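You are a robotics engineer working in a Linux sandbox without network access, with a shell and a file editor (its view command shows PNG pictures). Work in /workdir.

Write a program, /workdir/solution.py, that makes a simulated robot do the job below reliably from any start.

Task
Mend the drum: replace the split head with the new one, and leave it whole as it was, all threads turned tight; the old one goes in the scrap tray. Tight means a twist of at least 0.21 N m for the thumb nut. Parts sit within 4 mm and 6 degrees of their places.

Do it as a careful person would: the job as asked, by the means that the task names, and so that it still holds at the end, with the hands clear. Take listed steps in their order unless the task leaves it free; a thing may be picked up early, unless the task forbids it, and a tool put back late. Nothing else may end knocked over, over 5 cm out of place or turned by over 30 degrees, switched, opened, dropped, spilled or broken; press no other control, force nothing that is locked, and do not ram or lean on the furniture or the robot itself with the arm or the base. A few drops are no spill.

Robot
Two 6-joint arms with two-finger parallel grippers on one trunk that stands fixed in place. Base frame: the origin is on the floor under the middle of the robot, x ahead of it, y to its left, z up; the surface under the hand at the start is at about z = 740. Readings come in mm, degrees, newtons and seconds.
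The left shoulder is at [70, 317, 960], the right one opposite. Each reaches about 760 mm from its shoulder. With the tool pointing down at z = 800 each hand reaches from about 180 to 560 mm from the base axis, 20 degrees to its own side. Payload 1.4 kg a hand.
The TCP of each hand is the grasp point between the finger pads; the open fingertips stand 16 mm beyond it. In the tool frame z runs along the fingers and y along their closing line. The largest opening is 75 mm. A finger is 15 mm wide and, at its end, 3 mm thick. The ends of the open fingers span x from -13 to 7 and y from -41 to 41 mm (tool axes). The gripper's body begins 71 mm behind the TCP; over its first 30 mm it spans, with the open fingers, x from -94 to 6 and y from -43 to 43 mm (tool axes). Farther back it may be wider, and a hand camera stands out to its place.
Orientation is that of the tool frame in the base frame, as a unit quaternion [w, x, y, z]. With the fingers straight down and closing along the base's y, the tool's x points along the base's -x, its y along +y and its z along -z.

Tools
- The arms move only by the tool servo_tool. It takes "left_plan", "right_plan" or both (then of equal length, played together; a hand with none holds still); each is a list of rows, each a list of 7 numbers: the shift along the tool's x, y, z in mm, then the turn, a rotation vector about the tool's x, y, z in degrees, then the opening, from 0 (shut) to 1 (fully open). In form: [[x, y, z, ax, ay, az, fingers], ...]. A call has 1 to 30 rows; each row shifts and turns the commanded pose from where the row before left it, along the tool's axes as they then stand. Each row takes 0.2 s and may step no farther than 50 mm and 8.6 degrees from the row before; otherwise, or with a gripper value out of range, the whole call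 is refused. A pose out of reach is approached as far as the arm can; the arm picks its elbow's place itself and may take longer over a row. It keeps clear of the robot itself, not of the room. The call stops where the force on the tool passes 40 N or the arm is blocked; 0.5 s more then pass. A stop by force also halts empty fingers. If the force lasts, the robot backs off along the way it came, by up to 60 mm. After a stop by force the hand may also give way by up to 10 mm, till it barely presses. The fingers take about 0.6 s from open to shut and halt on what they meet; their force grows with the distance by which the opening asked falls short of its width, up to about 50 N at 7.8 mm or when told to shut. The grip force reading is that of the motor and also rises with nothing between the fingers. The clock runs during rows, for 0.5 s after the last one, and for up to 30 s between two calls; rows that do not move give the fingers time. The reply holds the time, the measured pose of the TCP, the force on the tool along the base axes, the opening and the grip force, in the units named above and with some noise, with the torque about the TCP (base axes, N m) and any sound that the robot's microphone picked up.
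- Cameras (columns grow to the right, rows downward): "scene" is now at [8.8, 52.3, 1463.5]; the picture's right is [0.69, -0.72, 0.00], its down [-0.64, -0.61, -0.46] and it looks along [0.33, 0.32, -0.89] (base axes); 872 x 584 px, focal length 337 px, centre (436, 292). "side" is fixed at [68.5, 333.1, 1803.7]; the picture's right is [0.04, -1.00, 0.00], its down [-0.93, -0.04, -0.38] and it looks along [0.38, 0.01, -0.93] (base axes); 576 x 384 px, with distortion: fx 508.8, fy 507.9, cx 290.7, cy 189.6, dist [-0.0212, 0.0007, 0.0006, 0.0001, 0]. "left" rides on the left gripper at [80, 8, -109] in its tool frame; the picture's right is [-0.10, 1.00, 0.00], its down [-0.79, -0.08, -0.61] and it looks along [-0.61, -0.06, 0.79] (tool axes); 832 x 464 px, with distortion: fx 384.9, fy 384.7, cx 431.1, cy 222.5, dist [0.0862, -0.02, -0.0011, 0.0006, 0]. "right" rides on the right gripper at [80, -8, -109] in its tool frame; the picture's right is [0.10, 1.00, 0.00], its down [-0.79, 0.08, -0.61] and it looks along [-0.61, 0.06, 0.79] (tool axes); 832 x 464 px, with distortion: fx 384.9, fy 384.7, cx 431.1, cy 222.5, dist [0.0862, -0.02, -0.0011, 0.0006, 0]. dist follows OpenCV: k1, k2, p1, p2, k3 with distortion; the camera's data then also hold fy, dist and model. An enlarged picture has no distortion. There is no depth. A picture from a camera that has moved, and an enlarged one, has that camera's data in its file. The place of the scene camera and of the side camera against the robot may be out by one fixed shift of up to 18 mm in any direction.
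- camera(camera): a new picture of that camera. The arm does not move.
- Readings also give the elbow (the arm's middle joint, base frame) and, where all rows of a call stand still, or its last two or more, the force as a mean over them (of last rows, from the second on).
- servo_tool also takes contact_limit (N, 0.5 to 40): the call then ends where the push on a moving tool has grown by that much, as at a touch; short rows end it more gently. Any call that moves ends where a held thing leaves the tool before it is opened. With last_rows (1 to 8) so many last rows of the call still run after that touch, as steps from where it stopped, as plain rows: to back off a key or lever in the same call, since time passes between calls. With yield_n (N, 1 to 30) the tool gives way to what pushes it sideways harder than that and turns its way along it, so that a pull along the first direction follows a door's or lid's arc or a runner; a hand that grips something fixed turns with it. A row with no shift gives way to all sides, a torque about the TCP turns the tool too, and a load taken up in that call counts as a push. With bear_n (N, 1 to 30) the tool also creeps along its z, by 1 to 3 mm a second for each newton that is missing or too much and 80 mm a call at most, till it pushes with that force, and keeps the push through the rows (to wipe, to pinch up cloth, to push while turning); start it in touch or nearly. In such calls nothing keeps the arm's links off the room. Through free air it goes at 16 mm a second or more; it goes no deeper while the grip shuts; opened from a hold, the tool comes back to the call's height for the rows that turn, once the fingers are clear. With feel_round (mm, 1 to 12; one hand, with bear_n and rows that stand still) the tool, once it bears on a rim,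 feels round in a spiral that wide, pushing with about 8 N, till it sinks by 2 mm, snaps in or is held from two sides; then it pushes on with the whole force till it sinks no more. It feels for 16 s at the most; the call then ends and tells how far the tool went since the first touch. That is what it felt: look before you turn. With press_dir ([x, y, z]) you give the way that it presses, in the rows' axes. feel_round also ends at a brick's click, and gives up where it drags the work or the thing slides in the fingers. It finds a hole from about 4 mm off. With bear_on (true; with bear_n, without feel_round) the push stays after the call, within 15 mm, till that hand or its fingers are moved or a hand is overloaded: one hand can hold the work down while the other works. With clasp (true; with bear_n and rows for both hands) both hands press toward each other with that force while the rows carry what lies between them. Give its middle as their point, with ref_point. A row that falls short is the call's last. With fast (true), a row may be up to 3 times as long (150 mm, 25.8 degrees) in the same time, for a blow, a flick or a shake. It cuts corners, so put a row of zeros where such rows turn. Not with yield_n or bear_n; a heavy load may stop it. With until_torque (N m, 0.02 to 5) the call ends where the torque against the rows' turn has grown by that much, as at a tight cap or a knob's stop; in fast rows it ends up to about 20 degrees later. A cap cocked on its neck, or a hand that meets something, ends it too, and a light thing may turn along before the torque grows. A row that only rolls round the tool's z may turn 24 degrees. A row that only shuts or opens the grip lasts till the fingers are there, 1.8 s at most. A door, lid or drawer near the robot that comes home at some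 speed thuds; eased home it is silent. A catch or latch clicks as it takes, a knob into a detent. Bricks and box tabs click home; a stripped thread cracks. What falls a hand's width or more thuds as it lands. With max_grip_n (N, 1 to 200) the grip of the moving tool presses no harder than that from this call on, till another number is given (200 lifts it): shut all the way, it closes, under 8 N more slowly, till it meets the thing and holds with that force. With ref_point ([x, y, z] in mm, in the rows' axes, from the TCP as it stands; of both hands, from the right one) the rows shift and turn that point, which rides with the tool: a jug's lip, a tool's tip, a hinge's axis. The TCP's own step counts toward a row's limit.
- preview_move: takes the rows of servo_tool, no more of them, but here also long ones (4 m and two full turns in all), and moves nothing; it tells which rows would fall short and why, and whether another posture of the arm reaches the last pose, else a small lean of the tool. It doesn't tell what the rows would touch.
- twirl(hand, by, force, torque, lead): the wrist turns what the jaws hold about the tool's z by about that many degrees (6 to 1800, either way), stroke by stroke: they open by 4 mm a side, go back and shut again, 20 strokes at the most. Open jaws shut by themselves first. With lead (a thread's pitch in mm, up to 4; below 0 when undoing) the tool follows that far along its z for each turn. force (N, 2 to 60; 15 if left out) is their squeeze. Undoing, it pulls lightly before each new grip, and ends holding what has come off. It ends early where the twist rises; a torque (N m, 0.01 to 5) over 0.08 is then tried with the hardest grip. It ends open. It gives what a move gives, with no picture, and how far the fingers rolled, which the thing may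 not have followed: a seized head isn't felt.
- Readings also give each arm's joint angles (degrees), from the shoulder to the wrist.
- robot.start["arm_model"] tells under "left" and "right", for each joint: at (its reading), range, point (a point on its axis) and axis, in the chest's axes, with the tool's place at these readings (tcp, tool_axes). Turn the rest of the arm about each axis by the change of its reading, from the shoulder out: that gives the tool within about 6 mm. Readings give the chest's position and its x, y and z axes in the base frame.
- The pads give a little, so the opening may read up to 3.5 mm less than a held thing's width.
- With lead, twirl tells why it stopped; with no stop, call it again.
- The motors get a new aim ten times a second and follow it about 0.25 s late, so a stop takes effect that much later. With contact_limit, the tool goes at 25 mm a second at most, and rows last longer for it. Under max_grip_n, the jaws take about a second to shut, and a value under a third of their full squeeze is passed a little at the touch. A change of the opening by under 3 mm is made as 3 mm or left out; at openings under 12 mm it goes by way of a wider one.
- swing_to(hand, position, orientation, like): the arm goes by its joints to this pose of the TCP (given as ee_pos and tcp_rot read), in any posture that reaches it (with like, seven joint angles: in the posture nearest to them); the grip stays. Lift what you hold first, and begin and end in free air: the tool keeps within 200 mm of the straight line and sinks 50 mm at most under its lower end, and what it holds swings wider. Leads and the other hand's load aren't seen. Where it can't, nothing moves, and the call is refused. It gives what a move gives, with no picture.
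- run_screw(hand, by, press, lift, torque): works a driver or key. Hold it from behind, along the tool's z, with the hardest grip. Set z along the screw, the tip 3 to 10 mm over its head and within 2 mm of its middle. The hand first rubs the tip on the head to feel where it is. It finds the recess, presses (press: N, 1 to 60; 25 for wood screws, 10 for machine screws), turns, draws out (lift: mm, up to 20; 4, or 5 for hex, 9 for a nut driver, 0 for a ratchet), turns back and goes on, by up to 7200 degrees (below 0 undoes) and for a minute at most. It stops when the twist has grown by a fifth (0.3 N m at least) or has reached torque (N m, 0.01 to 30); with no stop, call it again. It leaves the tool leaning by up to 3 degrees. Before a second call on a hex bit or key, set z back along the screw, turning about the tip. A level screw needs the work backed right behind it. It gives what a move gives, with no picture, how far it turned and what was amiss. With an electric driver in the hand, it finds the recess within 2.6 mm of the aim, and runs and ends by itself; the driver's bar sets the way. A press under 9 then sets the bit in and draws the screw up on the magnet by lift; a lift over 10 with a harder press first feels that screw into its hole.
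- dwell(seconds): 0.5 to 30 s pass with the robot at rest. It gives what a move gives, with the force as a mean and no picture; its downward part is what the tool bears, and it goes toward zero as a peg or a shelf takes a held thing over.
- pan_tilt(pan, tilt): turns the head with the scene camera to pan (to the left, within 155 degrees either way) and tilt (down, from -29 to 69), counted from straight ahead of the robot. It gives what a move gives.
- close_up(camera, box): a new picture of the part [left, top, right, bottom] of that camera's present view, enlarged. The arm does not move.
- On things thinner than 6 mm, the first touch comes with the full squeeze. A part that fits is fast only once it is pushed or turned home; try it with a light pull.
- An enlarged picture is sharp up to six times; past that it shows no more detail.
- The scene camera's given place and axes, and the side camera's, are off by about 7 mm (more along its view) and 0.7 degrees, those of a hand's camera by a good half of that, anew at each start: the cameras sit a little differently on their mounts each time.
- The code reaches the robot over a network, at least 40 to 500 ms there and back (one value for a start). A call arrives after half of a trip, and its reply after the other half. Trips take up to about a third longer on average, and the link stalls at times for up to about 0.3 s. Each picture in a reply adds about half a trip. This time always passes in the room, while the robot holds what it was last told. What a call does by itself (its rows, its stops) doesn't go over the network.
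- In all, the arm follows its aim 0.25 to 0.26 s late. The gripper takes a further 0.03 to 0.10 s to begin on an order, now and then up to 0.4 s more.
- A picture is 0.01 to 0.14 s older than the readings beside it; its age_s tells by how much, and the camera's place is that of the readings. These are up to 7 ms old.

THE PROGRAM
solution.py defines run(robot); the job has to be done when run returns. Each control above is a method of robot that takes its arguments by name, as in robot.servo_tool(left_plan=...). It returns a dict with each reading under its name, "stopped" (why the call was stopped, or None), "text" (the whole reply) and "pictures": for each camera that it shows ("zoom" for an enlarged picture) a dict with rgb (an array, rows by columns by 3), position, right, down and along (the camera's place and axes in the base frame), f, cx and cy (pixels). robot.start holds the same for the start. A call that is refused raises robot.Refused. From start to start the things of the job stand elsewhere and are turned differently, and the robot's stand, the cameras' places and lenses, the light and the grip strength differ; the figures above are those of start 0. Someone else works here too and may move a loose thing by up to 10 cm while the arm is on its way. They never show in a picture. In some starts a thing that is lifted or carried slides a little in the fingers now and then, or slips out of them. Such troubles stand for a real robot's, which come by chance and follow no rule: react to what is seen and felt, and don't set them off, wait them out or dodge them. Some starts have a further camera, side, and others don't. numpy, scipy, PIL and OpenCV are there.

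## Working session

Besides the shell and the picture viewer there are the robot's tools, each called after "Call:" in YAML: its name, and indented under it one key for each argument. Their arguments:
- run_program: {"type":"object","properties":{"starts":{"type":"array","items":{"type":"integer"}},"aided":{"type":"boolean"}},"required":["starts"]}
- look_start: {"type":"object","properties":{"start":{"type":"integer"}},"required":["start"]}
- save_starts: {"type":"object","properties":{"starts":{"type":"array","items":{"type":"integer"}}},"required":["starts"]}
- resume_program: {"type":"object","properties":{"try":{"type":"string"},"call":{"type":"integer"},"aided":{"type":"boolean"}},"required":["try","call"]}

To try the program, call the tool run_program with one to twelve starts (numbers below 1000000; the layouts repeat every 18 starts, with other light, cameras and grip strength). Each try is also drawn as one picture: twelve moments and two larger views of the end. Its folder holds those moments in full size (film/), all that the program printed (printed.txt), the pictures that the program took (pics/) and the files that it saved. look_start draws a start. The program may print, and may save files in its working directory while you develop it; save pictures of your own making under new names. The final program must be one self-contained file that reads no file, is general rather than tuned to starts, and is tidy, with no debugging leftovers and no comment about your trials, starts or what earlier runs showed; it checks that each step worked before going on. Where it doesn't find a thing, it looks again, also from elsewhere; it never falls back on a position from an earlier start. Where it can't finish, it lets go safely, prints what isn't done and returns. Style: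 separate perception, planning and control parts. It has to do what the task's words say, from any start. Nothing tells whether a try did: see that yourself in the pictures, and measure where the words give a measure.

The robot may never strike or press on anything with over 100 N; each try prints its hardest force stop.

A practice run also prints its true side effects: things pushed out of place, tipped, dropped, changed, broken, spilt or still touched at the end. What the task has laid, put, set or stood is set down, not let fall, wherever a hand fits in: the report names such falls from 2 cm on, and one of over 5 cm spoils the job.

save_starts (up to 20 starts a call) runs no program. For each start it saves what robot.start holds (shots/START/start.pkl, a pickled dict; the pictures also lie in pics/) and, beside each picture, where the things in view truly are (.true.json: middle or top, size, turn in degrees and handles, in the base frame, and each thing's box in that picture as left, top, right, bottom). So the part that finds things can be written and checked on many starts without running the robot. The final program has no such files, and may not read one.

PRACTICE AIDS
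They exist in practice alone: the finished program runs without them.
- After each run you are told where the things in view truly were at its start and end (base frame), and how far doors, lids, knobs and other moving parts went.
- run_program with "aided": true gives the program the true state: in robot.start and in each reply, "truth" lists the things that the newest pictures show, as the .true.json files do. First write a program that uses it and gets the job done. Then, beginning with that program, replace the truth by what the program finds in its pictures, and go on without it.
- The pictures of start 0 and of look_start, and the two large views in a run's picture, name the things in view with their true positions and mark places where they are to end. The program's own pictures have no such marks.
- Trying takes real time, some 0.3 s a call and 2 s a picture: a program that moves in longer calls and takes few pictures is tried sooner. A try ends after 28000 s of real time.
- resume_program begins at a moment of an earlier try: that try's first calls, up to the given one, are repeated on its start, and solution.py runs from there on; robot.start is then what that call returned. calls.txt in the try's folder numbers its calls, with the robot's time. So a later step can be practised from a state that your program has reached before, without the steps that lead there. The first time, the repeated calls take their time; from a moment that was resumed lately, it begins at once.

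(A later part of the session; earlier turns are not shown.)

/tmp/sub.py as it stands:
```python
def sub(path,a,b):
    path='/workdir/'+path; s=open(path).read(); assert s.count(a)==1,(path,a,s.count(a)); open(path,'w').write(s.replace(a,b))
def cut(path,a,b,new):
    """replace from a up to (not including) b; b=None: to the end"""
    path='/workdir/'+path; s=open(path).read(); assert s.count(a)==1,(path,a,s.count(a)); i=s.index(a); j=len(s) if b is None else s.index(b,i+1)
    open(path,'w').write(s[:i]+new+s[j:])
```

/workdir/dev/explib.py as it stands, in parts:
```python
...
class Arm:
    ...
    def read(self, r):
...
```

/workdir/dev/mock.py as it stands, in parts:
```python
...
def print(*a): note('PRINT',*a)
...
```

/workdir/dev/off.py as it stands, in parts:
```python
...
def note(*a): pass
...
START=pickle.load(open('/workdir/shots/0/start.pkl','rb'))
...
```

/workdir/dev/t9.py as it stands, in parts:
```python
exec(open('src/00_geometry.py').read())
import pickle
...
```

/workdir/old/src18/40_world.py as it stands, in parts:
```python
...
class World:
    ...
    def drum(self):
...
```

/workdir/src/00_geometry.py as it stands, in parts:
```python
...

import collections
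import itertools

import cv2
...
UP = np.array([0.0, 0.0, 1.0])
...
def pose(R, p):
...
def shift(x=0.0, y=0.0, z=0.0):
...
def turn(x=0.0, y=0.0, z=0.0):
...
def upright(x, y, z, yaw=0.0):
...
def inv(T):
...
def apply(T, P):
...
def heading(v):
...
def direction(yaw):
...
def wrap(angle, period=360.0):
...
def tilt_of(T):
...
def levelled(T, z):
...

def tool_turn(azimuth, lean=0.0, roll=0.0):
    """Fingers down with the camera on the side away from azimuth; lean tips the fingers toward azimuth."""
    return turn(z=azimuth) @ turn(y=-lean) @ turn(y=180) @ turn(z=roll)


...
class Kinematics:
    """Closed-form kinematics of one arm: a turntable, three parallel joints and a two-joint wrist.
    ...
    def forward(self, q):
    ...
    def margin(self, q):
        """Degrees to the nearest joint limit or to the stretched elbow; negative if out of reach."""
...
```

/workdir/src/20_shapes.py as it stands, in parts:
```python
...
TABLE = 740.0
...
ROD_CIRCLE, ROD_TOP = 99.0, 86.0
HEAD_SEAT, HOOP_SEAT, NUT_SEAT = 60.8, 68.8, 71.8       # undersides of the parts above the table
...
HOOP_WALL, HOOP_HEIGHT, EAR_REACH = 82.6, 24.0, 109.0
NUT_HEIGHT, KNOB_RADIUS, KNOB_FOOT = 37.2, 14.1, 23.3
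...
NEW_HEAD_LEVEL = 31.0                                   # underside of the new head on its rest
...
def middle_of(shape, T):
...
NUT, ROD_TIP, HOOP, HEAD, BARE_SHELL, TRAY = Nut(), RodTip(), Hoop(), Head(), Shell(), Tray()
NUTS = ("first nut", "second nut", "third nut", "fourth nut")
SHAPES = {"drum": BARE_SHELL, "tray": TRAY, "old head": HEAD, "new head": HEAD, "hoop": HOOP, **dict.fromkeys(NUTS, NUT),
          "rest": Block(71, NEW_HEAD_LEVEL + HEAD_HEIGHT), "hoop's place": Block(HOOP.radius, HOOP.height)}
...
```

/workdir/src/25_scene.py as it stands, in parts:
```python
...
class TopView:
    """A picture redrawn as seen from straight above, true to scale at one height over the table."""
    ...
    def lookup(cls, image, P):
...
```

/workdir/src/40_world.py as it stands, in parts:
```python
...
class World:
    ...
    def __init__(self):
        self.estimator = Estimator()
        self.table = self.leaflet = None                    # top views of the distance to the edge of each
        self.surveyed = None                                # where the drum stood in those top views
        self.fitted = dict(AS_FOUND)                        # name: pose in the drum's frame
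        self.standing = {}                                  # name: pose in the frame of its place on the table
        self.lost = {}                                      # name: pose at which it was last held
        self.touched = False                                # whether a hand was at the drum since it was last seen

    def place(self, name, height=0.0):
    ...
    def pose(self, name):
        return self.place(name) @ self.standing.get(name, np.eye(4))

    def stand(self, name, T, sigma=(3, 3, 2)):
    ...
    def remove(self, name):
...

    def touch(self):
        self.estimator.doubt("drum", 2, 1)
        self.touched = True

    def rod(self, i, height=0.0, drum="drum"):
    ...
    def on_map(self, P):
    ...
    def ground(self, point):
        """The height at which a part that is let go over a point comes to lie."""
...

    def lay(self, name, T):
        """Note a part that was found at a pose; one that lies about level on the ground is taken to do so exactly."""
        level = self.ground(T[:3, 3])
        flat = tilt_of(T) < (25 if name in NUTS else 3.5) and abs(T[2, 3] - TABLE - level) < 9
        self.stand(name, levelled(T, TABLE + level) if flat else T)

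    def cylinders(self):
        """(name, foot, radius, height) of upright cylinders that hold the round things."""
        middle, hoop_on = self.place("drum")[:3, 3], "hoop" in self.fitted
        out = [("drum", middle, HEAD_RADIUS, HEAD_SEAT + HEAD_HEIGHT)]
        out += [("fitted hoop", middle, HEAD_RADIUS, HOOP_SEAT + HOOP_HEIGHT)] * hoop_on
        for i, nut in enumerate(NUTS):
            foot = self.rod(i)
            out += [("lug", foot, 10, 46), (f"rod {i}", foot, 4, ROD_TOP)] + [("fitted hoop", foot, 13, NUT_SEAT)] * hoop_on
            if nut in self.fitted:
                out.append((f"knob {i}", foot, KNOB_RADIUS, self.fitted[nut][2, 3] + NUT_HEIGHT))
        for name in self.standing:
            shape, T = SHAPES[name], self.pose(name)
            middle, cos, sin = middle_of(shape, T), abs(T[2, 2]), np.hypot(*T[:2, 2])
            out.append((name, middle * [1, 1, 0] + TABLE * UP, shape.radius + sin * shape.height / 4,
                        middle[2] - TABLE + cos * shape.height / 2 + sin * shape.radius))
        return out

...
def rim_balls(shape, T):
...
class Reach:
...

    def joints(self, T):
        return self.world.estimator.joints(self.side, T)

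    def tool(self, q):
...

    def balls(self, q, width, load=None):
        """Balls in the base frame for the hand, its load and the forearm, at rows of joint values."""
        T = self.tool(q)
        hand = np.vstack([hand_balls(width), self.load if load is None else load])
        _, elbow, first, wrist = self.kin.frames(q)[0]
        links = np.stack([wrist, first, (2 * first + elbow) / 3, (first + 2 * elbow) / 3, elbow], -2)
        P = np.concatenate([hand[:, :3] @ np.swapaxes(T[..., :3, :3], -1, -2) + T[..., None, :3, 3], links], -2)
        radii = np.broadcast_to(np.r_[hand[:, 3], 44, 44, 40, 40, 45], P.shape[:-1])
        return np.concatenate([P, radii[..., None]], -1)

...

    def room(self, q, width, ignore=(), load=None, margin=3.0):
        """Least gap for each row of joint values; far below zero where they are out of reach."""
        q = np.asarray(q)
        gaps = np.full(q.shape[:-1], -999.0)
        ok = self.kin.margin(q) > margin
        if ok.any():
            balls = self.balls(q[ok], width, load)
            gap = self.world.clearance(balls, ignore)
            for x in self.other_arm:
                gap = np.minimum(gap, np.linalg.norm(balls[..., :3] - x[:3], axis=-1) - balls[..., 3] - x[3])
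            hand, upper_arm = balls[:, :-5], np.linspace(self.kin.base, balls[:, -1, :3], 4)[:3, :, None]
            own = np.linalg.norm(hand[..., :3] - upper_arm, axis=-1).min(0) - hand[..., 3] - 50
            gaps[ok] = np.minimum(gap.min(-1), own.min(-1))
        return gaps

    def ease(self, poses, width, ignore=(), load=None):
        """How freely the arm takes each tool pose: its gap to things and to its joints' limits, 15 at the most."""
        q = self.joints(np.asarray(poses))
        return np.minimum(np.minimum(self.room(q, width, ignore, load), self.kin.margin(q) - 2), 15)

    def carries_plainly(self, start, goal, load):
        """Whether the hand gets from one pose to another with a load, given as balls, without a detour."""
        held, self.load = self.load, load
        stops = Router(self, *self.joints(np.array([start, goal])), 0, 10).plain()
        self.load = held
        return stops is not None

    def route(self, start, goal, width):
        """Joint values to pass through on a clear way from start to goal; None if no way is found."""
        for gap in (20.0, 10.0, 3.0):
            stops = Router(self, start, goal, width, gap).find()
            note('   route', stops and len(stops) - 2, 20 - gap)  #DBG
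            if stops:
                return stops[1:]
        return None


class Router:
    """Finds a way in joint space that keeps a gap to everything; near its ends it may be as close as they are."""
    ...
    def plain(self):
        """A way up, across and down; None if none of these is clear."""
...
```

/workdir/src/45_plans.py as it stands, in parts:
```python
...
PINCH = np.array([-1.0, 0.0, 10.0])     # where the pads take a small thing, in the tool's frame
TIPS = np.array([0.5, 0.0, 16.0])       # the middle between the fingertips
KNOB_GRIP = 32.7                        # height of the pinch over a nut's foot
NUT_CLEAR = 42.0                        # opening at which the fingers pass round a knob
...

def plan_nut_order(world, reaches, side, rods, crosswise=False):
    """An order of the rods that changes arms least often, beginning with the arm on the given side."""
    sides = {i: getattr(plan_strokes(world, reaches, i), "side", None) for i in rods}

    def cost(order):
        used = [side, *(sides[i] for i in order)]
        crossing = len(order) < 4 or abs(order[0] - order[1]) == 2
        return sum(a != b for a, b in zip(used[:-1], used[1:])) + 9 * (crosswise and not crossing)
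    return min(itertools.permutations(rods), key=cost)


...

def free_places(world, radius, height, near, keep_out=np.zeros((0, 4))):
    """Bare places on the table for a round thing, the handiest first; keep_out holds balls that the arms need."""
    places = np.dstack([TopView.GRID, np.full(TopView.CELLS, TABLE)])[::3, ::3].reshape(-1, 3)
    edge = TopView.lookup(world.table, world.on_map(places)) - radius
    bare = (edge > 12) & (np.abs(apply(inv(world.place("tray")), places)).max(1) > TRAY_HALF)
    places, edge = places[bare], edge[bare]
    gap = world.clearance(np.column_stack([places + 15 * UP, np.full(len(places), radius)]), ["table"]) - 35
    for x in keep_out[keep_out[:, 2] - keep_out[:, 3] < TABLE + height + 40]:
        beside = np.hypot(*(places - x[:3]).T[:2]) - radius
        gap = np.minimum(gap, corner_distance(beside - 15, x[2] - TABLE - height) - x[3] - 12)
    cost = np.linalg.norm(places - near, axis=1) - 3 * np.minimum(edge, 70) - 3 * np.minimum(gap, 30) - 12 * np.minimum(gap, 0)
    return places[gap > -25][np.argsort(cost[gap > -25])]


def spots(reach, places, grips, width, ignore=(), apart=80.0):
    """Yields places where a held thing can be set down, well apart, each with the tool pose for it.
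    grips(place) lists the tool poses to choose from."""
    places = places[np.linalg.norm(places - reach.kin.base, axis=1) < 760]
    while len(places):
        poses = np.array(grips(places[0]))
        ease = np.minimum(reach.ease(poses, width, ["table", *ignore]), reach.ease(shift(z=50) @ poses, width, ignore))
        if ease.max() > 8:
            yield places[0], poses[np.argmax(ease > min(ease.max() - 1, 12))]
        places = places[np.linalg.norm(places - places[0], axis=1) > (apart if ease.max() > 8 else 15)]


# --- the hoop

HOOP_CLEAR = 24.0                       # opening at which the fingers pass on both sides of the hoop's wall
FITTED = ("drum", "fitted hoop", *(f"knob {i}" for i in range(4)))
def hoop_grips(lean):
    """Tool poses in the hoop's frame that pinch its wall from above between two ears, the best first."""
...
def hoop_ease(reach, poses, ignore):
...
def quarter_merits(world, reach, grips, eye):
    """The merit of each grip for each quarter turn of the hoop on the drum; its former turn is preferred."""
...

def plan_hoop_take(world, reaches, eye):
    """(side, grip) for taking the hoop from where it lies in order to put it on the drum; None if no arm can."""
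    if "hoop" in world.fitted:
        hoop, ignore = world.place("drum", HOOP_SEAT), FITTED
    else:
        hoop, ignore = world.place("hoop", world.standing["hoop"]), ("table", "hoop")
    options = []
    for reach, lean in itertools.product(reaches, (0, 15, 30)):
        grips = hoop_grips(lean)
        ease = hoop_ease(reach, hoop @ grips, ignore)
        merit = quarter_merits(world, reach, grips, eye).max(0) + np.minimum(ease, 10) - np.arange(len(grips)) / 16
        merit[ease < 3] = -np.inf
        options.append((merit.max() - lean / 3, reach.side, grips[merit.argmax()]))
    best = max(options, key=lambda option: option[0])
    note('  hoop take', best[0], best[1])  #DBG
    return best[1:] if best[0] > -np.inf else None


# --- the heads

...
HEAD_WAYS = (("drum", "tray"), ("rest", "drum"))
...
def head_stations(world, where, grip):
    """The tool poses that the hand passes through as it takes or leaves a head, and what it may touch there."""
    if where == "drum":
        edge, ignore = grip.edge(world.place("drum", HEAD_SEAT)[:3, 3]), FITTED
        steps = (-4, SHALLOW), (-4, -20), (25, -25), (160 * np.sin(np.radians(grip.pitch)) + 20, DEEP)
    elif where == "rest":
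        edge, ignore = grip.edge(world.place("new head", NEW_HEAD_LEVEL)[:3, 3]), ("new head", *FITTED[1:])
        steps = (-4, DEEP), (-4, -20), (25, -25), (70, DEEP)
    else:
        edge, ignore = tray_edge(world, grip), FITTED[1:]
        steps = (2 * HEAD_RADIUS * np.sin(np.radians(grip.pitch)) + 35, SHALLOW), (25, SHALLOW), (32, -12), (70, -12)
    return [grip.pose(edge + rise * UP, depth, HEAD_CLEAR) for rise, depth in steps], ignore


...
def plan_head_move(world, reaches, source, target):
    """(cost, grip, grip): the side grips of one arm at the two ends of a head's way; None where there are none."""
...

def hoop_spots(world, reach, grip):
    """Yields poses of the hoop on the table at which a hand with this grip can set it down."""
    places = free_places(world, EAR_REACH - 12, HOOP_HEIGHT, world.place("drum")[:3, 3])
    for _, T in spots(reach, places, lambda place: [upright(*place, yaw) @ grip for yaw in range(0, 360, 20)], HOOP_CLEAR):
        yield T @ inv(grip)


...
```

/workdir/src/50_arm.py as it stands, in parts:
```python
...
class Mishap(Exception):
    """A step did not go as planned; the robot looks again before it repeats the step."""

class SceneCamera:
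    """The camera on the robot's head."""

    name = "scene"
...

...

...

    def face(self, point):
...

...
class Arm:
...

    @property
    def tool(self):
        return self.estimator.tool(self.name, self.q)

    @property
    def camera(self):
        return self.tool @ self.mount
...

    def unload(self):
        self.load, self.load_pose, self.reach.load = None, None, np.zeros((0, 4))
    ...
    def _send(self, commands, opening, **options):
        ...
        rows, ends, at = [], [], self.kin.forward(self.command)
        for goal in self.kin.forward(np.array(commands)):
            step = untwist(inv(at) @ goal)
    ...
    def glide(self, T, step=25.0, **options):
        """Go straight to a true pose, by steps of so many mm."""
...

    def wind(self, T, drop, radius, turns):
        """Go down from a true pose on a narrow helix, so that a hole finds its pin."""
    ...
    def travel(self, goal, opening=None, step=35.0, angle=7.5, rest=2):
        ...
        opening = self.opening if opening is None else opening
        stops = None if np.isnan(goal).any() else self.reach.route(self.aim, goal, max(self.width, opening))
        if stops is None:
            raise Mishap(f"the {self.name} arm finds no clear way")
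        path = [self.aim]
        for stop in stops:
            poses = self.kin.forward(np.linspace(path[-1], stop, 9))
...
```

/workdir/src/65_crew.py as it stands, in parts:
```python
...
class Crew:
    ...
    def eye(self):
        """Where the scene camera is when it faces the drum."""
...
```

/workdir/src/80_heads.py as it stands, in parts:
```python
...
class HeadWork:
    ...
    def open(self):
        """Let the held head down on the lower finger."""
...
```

```bash
cd /workdir && cat > /tmp/e1.py <<'E'
exec(open('/tmp/sub.py').read())
sub('src/00_geometry.py','import collections\n','import collections\nimport copy\n')
W='src/40_world.py'
sub(W,'''        return self.place(name) @ self.standing.get(name, np.eye(4))
''','''        if name in self.fitted:
            return self.place("drum") @ self.fitted[name]
        return self.place(name) @ self.standing.get(name, np.eye(4))
''')
sub(W,'''    def touch(self):''','''    def lose(self, name, T):
        self.remove(name)
        self.lost[name] = T

    def touch(self):''')
sub(W,"# name: pose at which it was last held","# name: pose at which it was last known")
cut(W,'    def lay(self, name, T):','    def cylinders','''    def lay(self, name, T):
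        """Note a part that was found at a pose; one that lies about level on the ground is taken to do so exactly."""
        level = self.ground(T[:3, 3])
        flat = tilt_of(T) < (25 if name in NUTS else 3.5) and abs(T[2, 3] - TABLE - level) < 9 and level < HEAD_SEAT
        self.stand(name, levelled(T, TABLE + level) if flat else T)

    def vacant(self, name, middle):
        """Whether a lost part can have its middle at a point: off the leaflet, and not in the place of a like part."""
        like = [other for other in (*self.standing, *(set(self.fitted) & set(NUTS)))
                if other != name and not isinstance(SHAPES[other], Block) and (other in NUTS) == (name in NUTS)]
        return (TopView.lookup(self.leaflet, self.on_map(middle)) > 0
                and all(np.linalg.norm(middle_of(SHAPES[other], self.pose(other)) - middle) > 24 for other in like))

''')
cut(W,'    def joints(self, T):\n        return self.world.estimator.joints','    def tool','''    def holding(self, balls=()):
        """This arm as it would be with another load, or with none."""
        other = copy.copy(self)
        other.load = np.reshape(balls, (-1, 4))
        return other

    def joints(self, T):
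        return self.world.estimator.joints(self.side, T)

''')
sub(W,'def balls(self, q, width, load=None):','def balls(self, q, width):')
sub(W,'self.load if load is None else load])','self.load])')
sub(W,'def room(self, q, width, ignore=(), load=None, margin=3.0):','def room(self, q, width, ignore=(), margin=3.0):')
sub(W,'self.balls(q[ok], width, load)','self.balls(q[ok], width)')
sub(W,'def ease(self, poses, width, ignore=(), load=None):','def ease(self, poses, width, ignore=()):')
sub(W,'self.room(q, width, ignore, load)','self.room(q, width, ignore)')
cut(W,'    def carries_plainly','    def route','''    def goes_plainly(self, start, goal):
        """Whether the shut hand gets from one pose to another without a detour."""
        return Router(self, *self.joints(np.array([start, goal])), 0, 10).plain() is not None

''')
E
python3 /tmp/e1.py; python3 - <<'E'
exec(open('/workdir/dev/off.py').read())
k=Kinematics(START,'left'); print(k.lo,k.hi,k.base,k.links,k.tool[:3,3])
E
```

```text
[-173.  -88.  -88.  -88.  -88. -118.] [148. 118.  85.  88.  88. 118.] [ 59.8 300.1 959.9] [array([20., -0.,  0.]), array([ -0.,   0., 264.]), array([245. ,   0. ,  60.1]), array([74.1, -0. ,  0. ])] [166.2   0.  -43.9]
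```

```bash
cd /workdir && cat > /tmp/e2.py <<'E'
exec(open('/tmp/sub.py').read())
P='src/45_plans.py'
cut(P,'KNOB_GRIP = 32.7','def plan_nut_order','''KNOB_GRIP, BARREL_GRIP = 32.7, 8.0      # heights of the pinch over a nut's foot
NUT_CLEAR, NUT_WIDE = 42.0, 55.0        # openings at which the fingers pass round a knob on its rod, and on the table
ASIDE = (0, -25, 25, -50, 50, -80, 80)  # turns of a hand away from its arm's own line, the handiest first


def nut_grip(foot, azimuth, lean):
    return shift(*(foot + KNOB_GRIP * UP)) @ tool_turn(azimuth, lean) @ shift(*-PINCH)


def held_lean(load_pose):
    """The lean of the hand at which a nut that it holds is upright."""
    return np.degrees(np.arctan2(-load_pose[0, 2], -load_pose[2, 2]))


def carrying(load_pose, place, azimuth, lying=False):
    """The tool pose that has a held nut standing, or lying along the azimuth, at a place."""
    lean = held_lean(load_pose)
    R = tool_turn(azimuth, lean - 90 * np.sign(lean) * lying)
    if not lying:
        R = turn(*np.degrees(np.cross((R @ load_pose)[:3, 2], UP))) @ R
    nut = R @ load_pose
    return shift(*(place - np.r_[middle_of(NUT, nut)[:2], apply(nut, NUT.rim)[:, 2].min()])) @ R


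class Pinch:
    """How a loose nut is taken: by which arm, at what azimuth and lean of the hand, and how far from its foot."""

    def __init__(self, side, azimuth, lean, height=KNOB_GRIP):
        self.side, self.azimuth, self.lean, self.height = side, azimuth, lean, height

    def pose(self, nut):
        square = wrap(heading(nut[:, 2]) - self.azimuth, 180) * (abs(nut[2, 2]) < 0.95)
        return shift(*apply(nut, self.height * UP)) @ tool_turn(self.azimuth + square, self.lean) @ shift(*-PINCH)

    def held(self, T):
        """A nut's pose in the tool's frame once the fingers have centred it and turned it square to them."""
        return shift(*(apply(T, self.height * UP) * [1, 0, 1])) @ inv(tool_turn(0, held_lean(T))) @ shift(z=-self.height)


class Strokes:
    """How a nut is turned: by which arm, at what lean of the hand, and between which azimuths."""

    def __init__(self, side, lean, lo, hi):
        self.side, self.lean, self.lo, self.hi = side, lean, lo, hi
        self.middle, self.span = (lo + hi) / 2, hi - lo


def plan_strokes(world, reaches, i):
    """The longest stroke on the nut of one rod, with a hand as upright as can be; None if there is none."""
    options = []
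    for reach, lean in itertools.product(reaches, (0, 8, 16, 24, 30, 36, -10)):
        azimuths = heading(world.rod(i) - reach.kin.base) + np.arange(-105, 106, 5.0)
        ok = np.ones(len(azimuths), bool)
        for height, slack in ((NUT_SEAT, 0), (NUT_SEAT, 12), (NUT_SEAT + 24, 0)):
            foot = world.rod(i, height) + slack * direction(azimuths.mean())
            q = reach.joints(np.array([nut_grip(foot, a, lean) for a in azimuths]))
            ok &= reach.room(q, NUT_CLEAR, [f"rod {i}", f"knob {i}"], margin=5) > 1.5
        ends = np.flatnonzero(np.diff(np.r_[0, ok, 0])).reshape(-1, 2)
        options += [Strokes(reach.side, lean, azimuths[a], azimuths[b - 1]) for a, b in ends if b - a > 8]
    return max(options, key=lambda s: s.span - 1.5 * abs(s.lean), default=None)


def pinch_ease(world, reach, name, pinches):
    poses = np.array([pinch.pose(world.pose(name)) for pinch in pinches])
    return np.minimum(reach.ease(poses, NUT_WIDE, [name]), reach.ease(shift(z=30) @ poses, NUT_WIDE, [name]))


def plan_slip(world, reach, i, load_pose):
    """The azimuth at which a hand best lowers a held nut over its rod; None if it cannot."""
    if not -14 < held_lean(load_pose) < 38:
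        return None
    aside = np.arange(-100, 101, 10.0)
    azimuths = heading(world.rod(i) - reach.kin.base) + aside
    poses = [[carrying(load_pose, world.rod(i, height), a) for a in azimuths] for height in (NUT_SEAT, ROD_TOP + 30)]
    ease = reach.holding().ease(poses, NUT_CLEAR, [f"rod {i}"]).min(0)
    return azimuths[np.argmax(np.minimum(ease, 10) - np.abs(aside) / 25)] if ease.max() > 4 else None


def plan_fetch(world, reaches, i):
    """A pinch on a standing nut with which it can be lowered over its rod; None if there is none.
    The arm that will turn the nut is preferred, and a lean at which its camera sees the barrel."""
    turner = getattr(plan_strokes(world, reaches, i), "side", None)
    for reach in sorted(reaches, key=lambda reach: reach.side != turner):
        line = heading(world.place(NUTS[i])[:3, 3] - reach.kin.base)
        for lean in (16, 8, 24, 32, 0, -10):
            pinches = [Pinch(reach.side, line + aside, lean) for aside in ASIDE]
            ease = pinch_ease(world, reach, NUTS[i], pinches)
            if ease.max() > 3 and plan_slip(world, reach, i, inv(nut_grip(np.zeros(3), 0, lean))) is not None:
                return pinches[np.argmax(ease > min(ease.max() - 1, 10))]
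    return None


def plan_righting(world, reaches, name):
    """The pinch on a nut, however it lies, that leaves it nearest to upright in the hand; None if there is none."""
    nut, options = world.pose(name), []
    for reach in reaches:
        line = heading(nut[:3, 3] - reach.kin.base)
        azimuths = line + np.array(ASIDE) if abs(nut[2, 2]) >= 0.95 else heading(nut[:, 2]) + np.array([0, 180])
        height = BARREL_GRIP if tilt_of(nut) > 120 else KNOB_GRIP - 2
        pinches = [Pinch(reach.side, azimuth, lean, height) for azimuth in azimuths for lean in range(-45, 46, 3)]
        for pinch, ease in zip(pinches, pinch_ease(world, reach, name, pinches)):
            lean = held_lean(inv(pinch.pose(nut)) @ nut)
            if ease > 1.5 and abs(lean) < 140:
                options.append((abs(lean - 3) - min(ease, 6), pinch))
    return min(options, key=lambda option: option[0])[1] if options else None


''')
cut(P,'def spots(reach, places','# --- the hoop','''def spots(reach, places, grips, width, apart=80.0):
    """Yields places where a held thing can be set down, well apart, each with the tool pose for it.
    grips(place) lists the tool poses to choose from."""
    places = places[np.linalg.norm(places - reach.kin.base, axis=1) < 760]
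    while len(places):
        poses = np.array(grips(places[0]))
        ease = np.minimum(reach.ease(poses, width, ["table"]), reach.ease(shift(z=50) @ poses, width))
        ease *= reach.holding().ease(poses, width) > 2
        if ease.max() > 8:
            yield places[0], poses[np.argmax(ease > min(ease.max() - 1, 12))]
        places = places[np.linalg.norm(places - places[0], axis=1) > (apart if ease.max() > 8 else 15)]


def plan_nut_spot(world, reach, load_pose, near, keep_out):
    """(place, azimuth, lying) for setting a held nut down; None if there is no place. A nut that the hand cannot
    stand upright is laid across the arm's line, from where a second pinch can."""
    places = free_places(world, KNOB_RADIUS + 10, NUT_HEIGHT, near, keep_out)
    for lying, asides in ((False, ASIDE), (True, (-80, 80, -55, 55))):
        def grips(place):
            return [carrying(load_pose, place, heading(place - reach.kin.base) + aside, lying) for aside in asides]
        if abs(abs(held_lean(load_pose)) - 90 * lying) < 55:
            for place, T in spots(reach, places, grips, NUT_WIDE + 5):
                return place, heading(T[:, 1]) - 90, lying
    return None


''')
sub(P,'def free_places(world, radius, height, near, keep_out=np.zeros((0, 4))):','def free_places(world, radius, height, near, keep_out=()):')
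sub(P,'''    for x in keep_out[keep_out[:, 2] - keep_out[:, 3] < TABLE + height + 40]:
''','''    for x in (x for x in keep_out if x[2] - x[3] < TABLE + height + 40):
''')
cut(P,'def plan_hoop_take','# --- the heads','''def hoop_takes(world, reach, eye):
    """Yields (cost, grip) for each lean at which a hand can take the hoop from where it lies and work at the drum."""
    ignore = FITTED if "hoop" in world.fitted else ["hoop"]
    for lean in (0, 15, 30):
        grips = hoop_grips(lean)
        ease = hoop_ease(reach, world.pose("hoop") @ grips, ignore)
        merit = quarter_merits(world, reach, grips, eye).max(0) + np.minimum(ease - 8, 0) - np.arange(len(grips)) / 16
        merit[ease < 3] = -np.inf
        if merit.max() > -np.inf:
            yield lean / 3 - merit.max() / 2, grips[merit.argmax()]


def plan_hoop_take(world, reaches, eye):
    """(side, grip) for taking the hoop; None if no arm can."""
    options = [(cost, reach.side, grip) for reach in reaches for cost, grip in hoop_takes(world, reach, eye)]
    note('  hoop take', [(round(o[0]), o[1][0]) for o in options])  #DBG
    return min(options, key=lambda option: option[0])[1:] if options else None


''')
sub(P,'world.place("new head", NEW_HEAD_LEVEL)[:3, 3]), ("new head"','world.place("new head", NEW_HEAD_LEVEL)[:3, 3]), ("new head"')
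cut(P,'def hoop_spots',None,'''def plan_hoop_spot(world, reaches, side, grip, start):
    """(cost, pose) of the place on the table where a hand, coming from a tool pose, parks the hoop so that it least
    hinders the change of heads."""
    carrier = next(reach for reach in reaches if reach.side == side).holding(rim_balls(HOOP, inv(grip)))
    places = free_places(world, EAR_REACH - 12, HOOP_HEIGHT, world.place("drum")[:3, 3])
    found = spots(carrier, places, lambda place: [upright(*place, yaw) @ grip for yaw in range(0, 360, 20)], HOOP_CLEAR)
    options = [(np.inf, None)]
    for rank, (_, T) in enumerate(itertools.islice(found, 3)):
        cost = 2 * rank + 60 * (not carrier.goes_plainly(start, shift(z=25) @ T))
        world.stand("hoop's place", T @ inv(grip))
        options.append((cost + sum(plan_head_move(world, reaches, *way)[0] for way in HEAD_WAYS), T @ inv(grip)))
        world.remove("hoop's place")
    return min(options, key=lambda option: option[0])


def plan_hoop(world, reaches, eye):
    """(side, grip, the hoop's pose on the table) for taking the hoop off the drum; None if no arm can."""
    options = []
    for reach in reaches:
        for cost, grip in hoop_takes(world, reach, eye):
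            more, spot = plan_hoop_spot(world, reaches, reach.side, grip, shift(z=60) @ world.pose("hoop") @ grip)
            options += [(cost + more, reach.side, grip, spot)] * (spot is not None)
            if any(option[1] == reach.side for option in options) and min(option[0] for option in options) < 16:
                break
    note('  hoop options', [(round(o[0]), o[1][0], o[3][:2, 3].round()) for o in options])  #DBG
    return min(options, key=lambda option: option[0])[1:] if options else None
''')

A='src/50_arm.py'
sub(A,'''        for goal in self.kin.forward(np.array(commands)):''','''        for goal in self.kin.forward(np.clip(commands, self.kin.lo + 0.5, self.kin.hi - 0.5)):''')
sub(A,'''    def wind(self''','''    def settle(self, T, step, lead=(0, 0, 0), **options):
        """Glide to a true pose, and again with a longer lead where the hand falls short; returns the lead to use next."""
        for _ in range(3):
            self.glide(T @ shift(*lead), step, **options)
            miss, options = self.miss(T), {}
            note('   settle miss', miss, 'lead', np.array(lead))  #DBG
            lead = np.clip(lead - 0.5 * miss, -7, 7)
            if np.linalg.norm(miss) < 4.5:
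                break
        if np.linalg.norm(miss) > 7:
            raise Mishap("the fingers did not get round what they should grip")
        return lead

    def wind(self''')
sub(A,'''class SceneCamera:''','''def needed(plan, trouble):
    """A plan that must have been found."""
    if plan is None:
        raise Mishap(trouble)
    return plan


class SceneCamera:''')
sub(A,'''        stops = None if np.isnan(goal).any() else self.reach.route(self.aim, goal, max(self.width, opening))
        if stops is None:
            raise Mishap(f"the {self.name} arm finds no clear way")
        path = [self.aim]
        for stop in stops:''','''        stops = self.reach.route(self.aim, goal, max(self.width, opening)) if self.kin.margin(goal) > 0 else None
        path = [self.aim]
        for stop in needed(stops, f"the {self.name} arm finds no clear way"):''')
sub(A,'''    def unload(self):''','''    @property
    def gripping(self):
        """Whether something keeps the fingers wider open than they were told."""
        return self.width > self.opening + 1

    def unload(self):''')
E
python3 /tmp/e2.py
```

```text
(no output)
```

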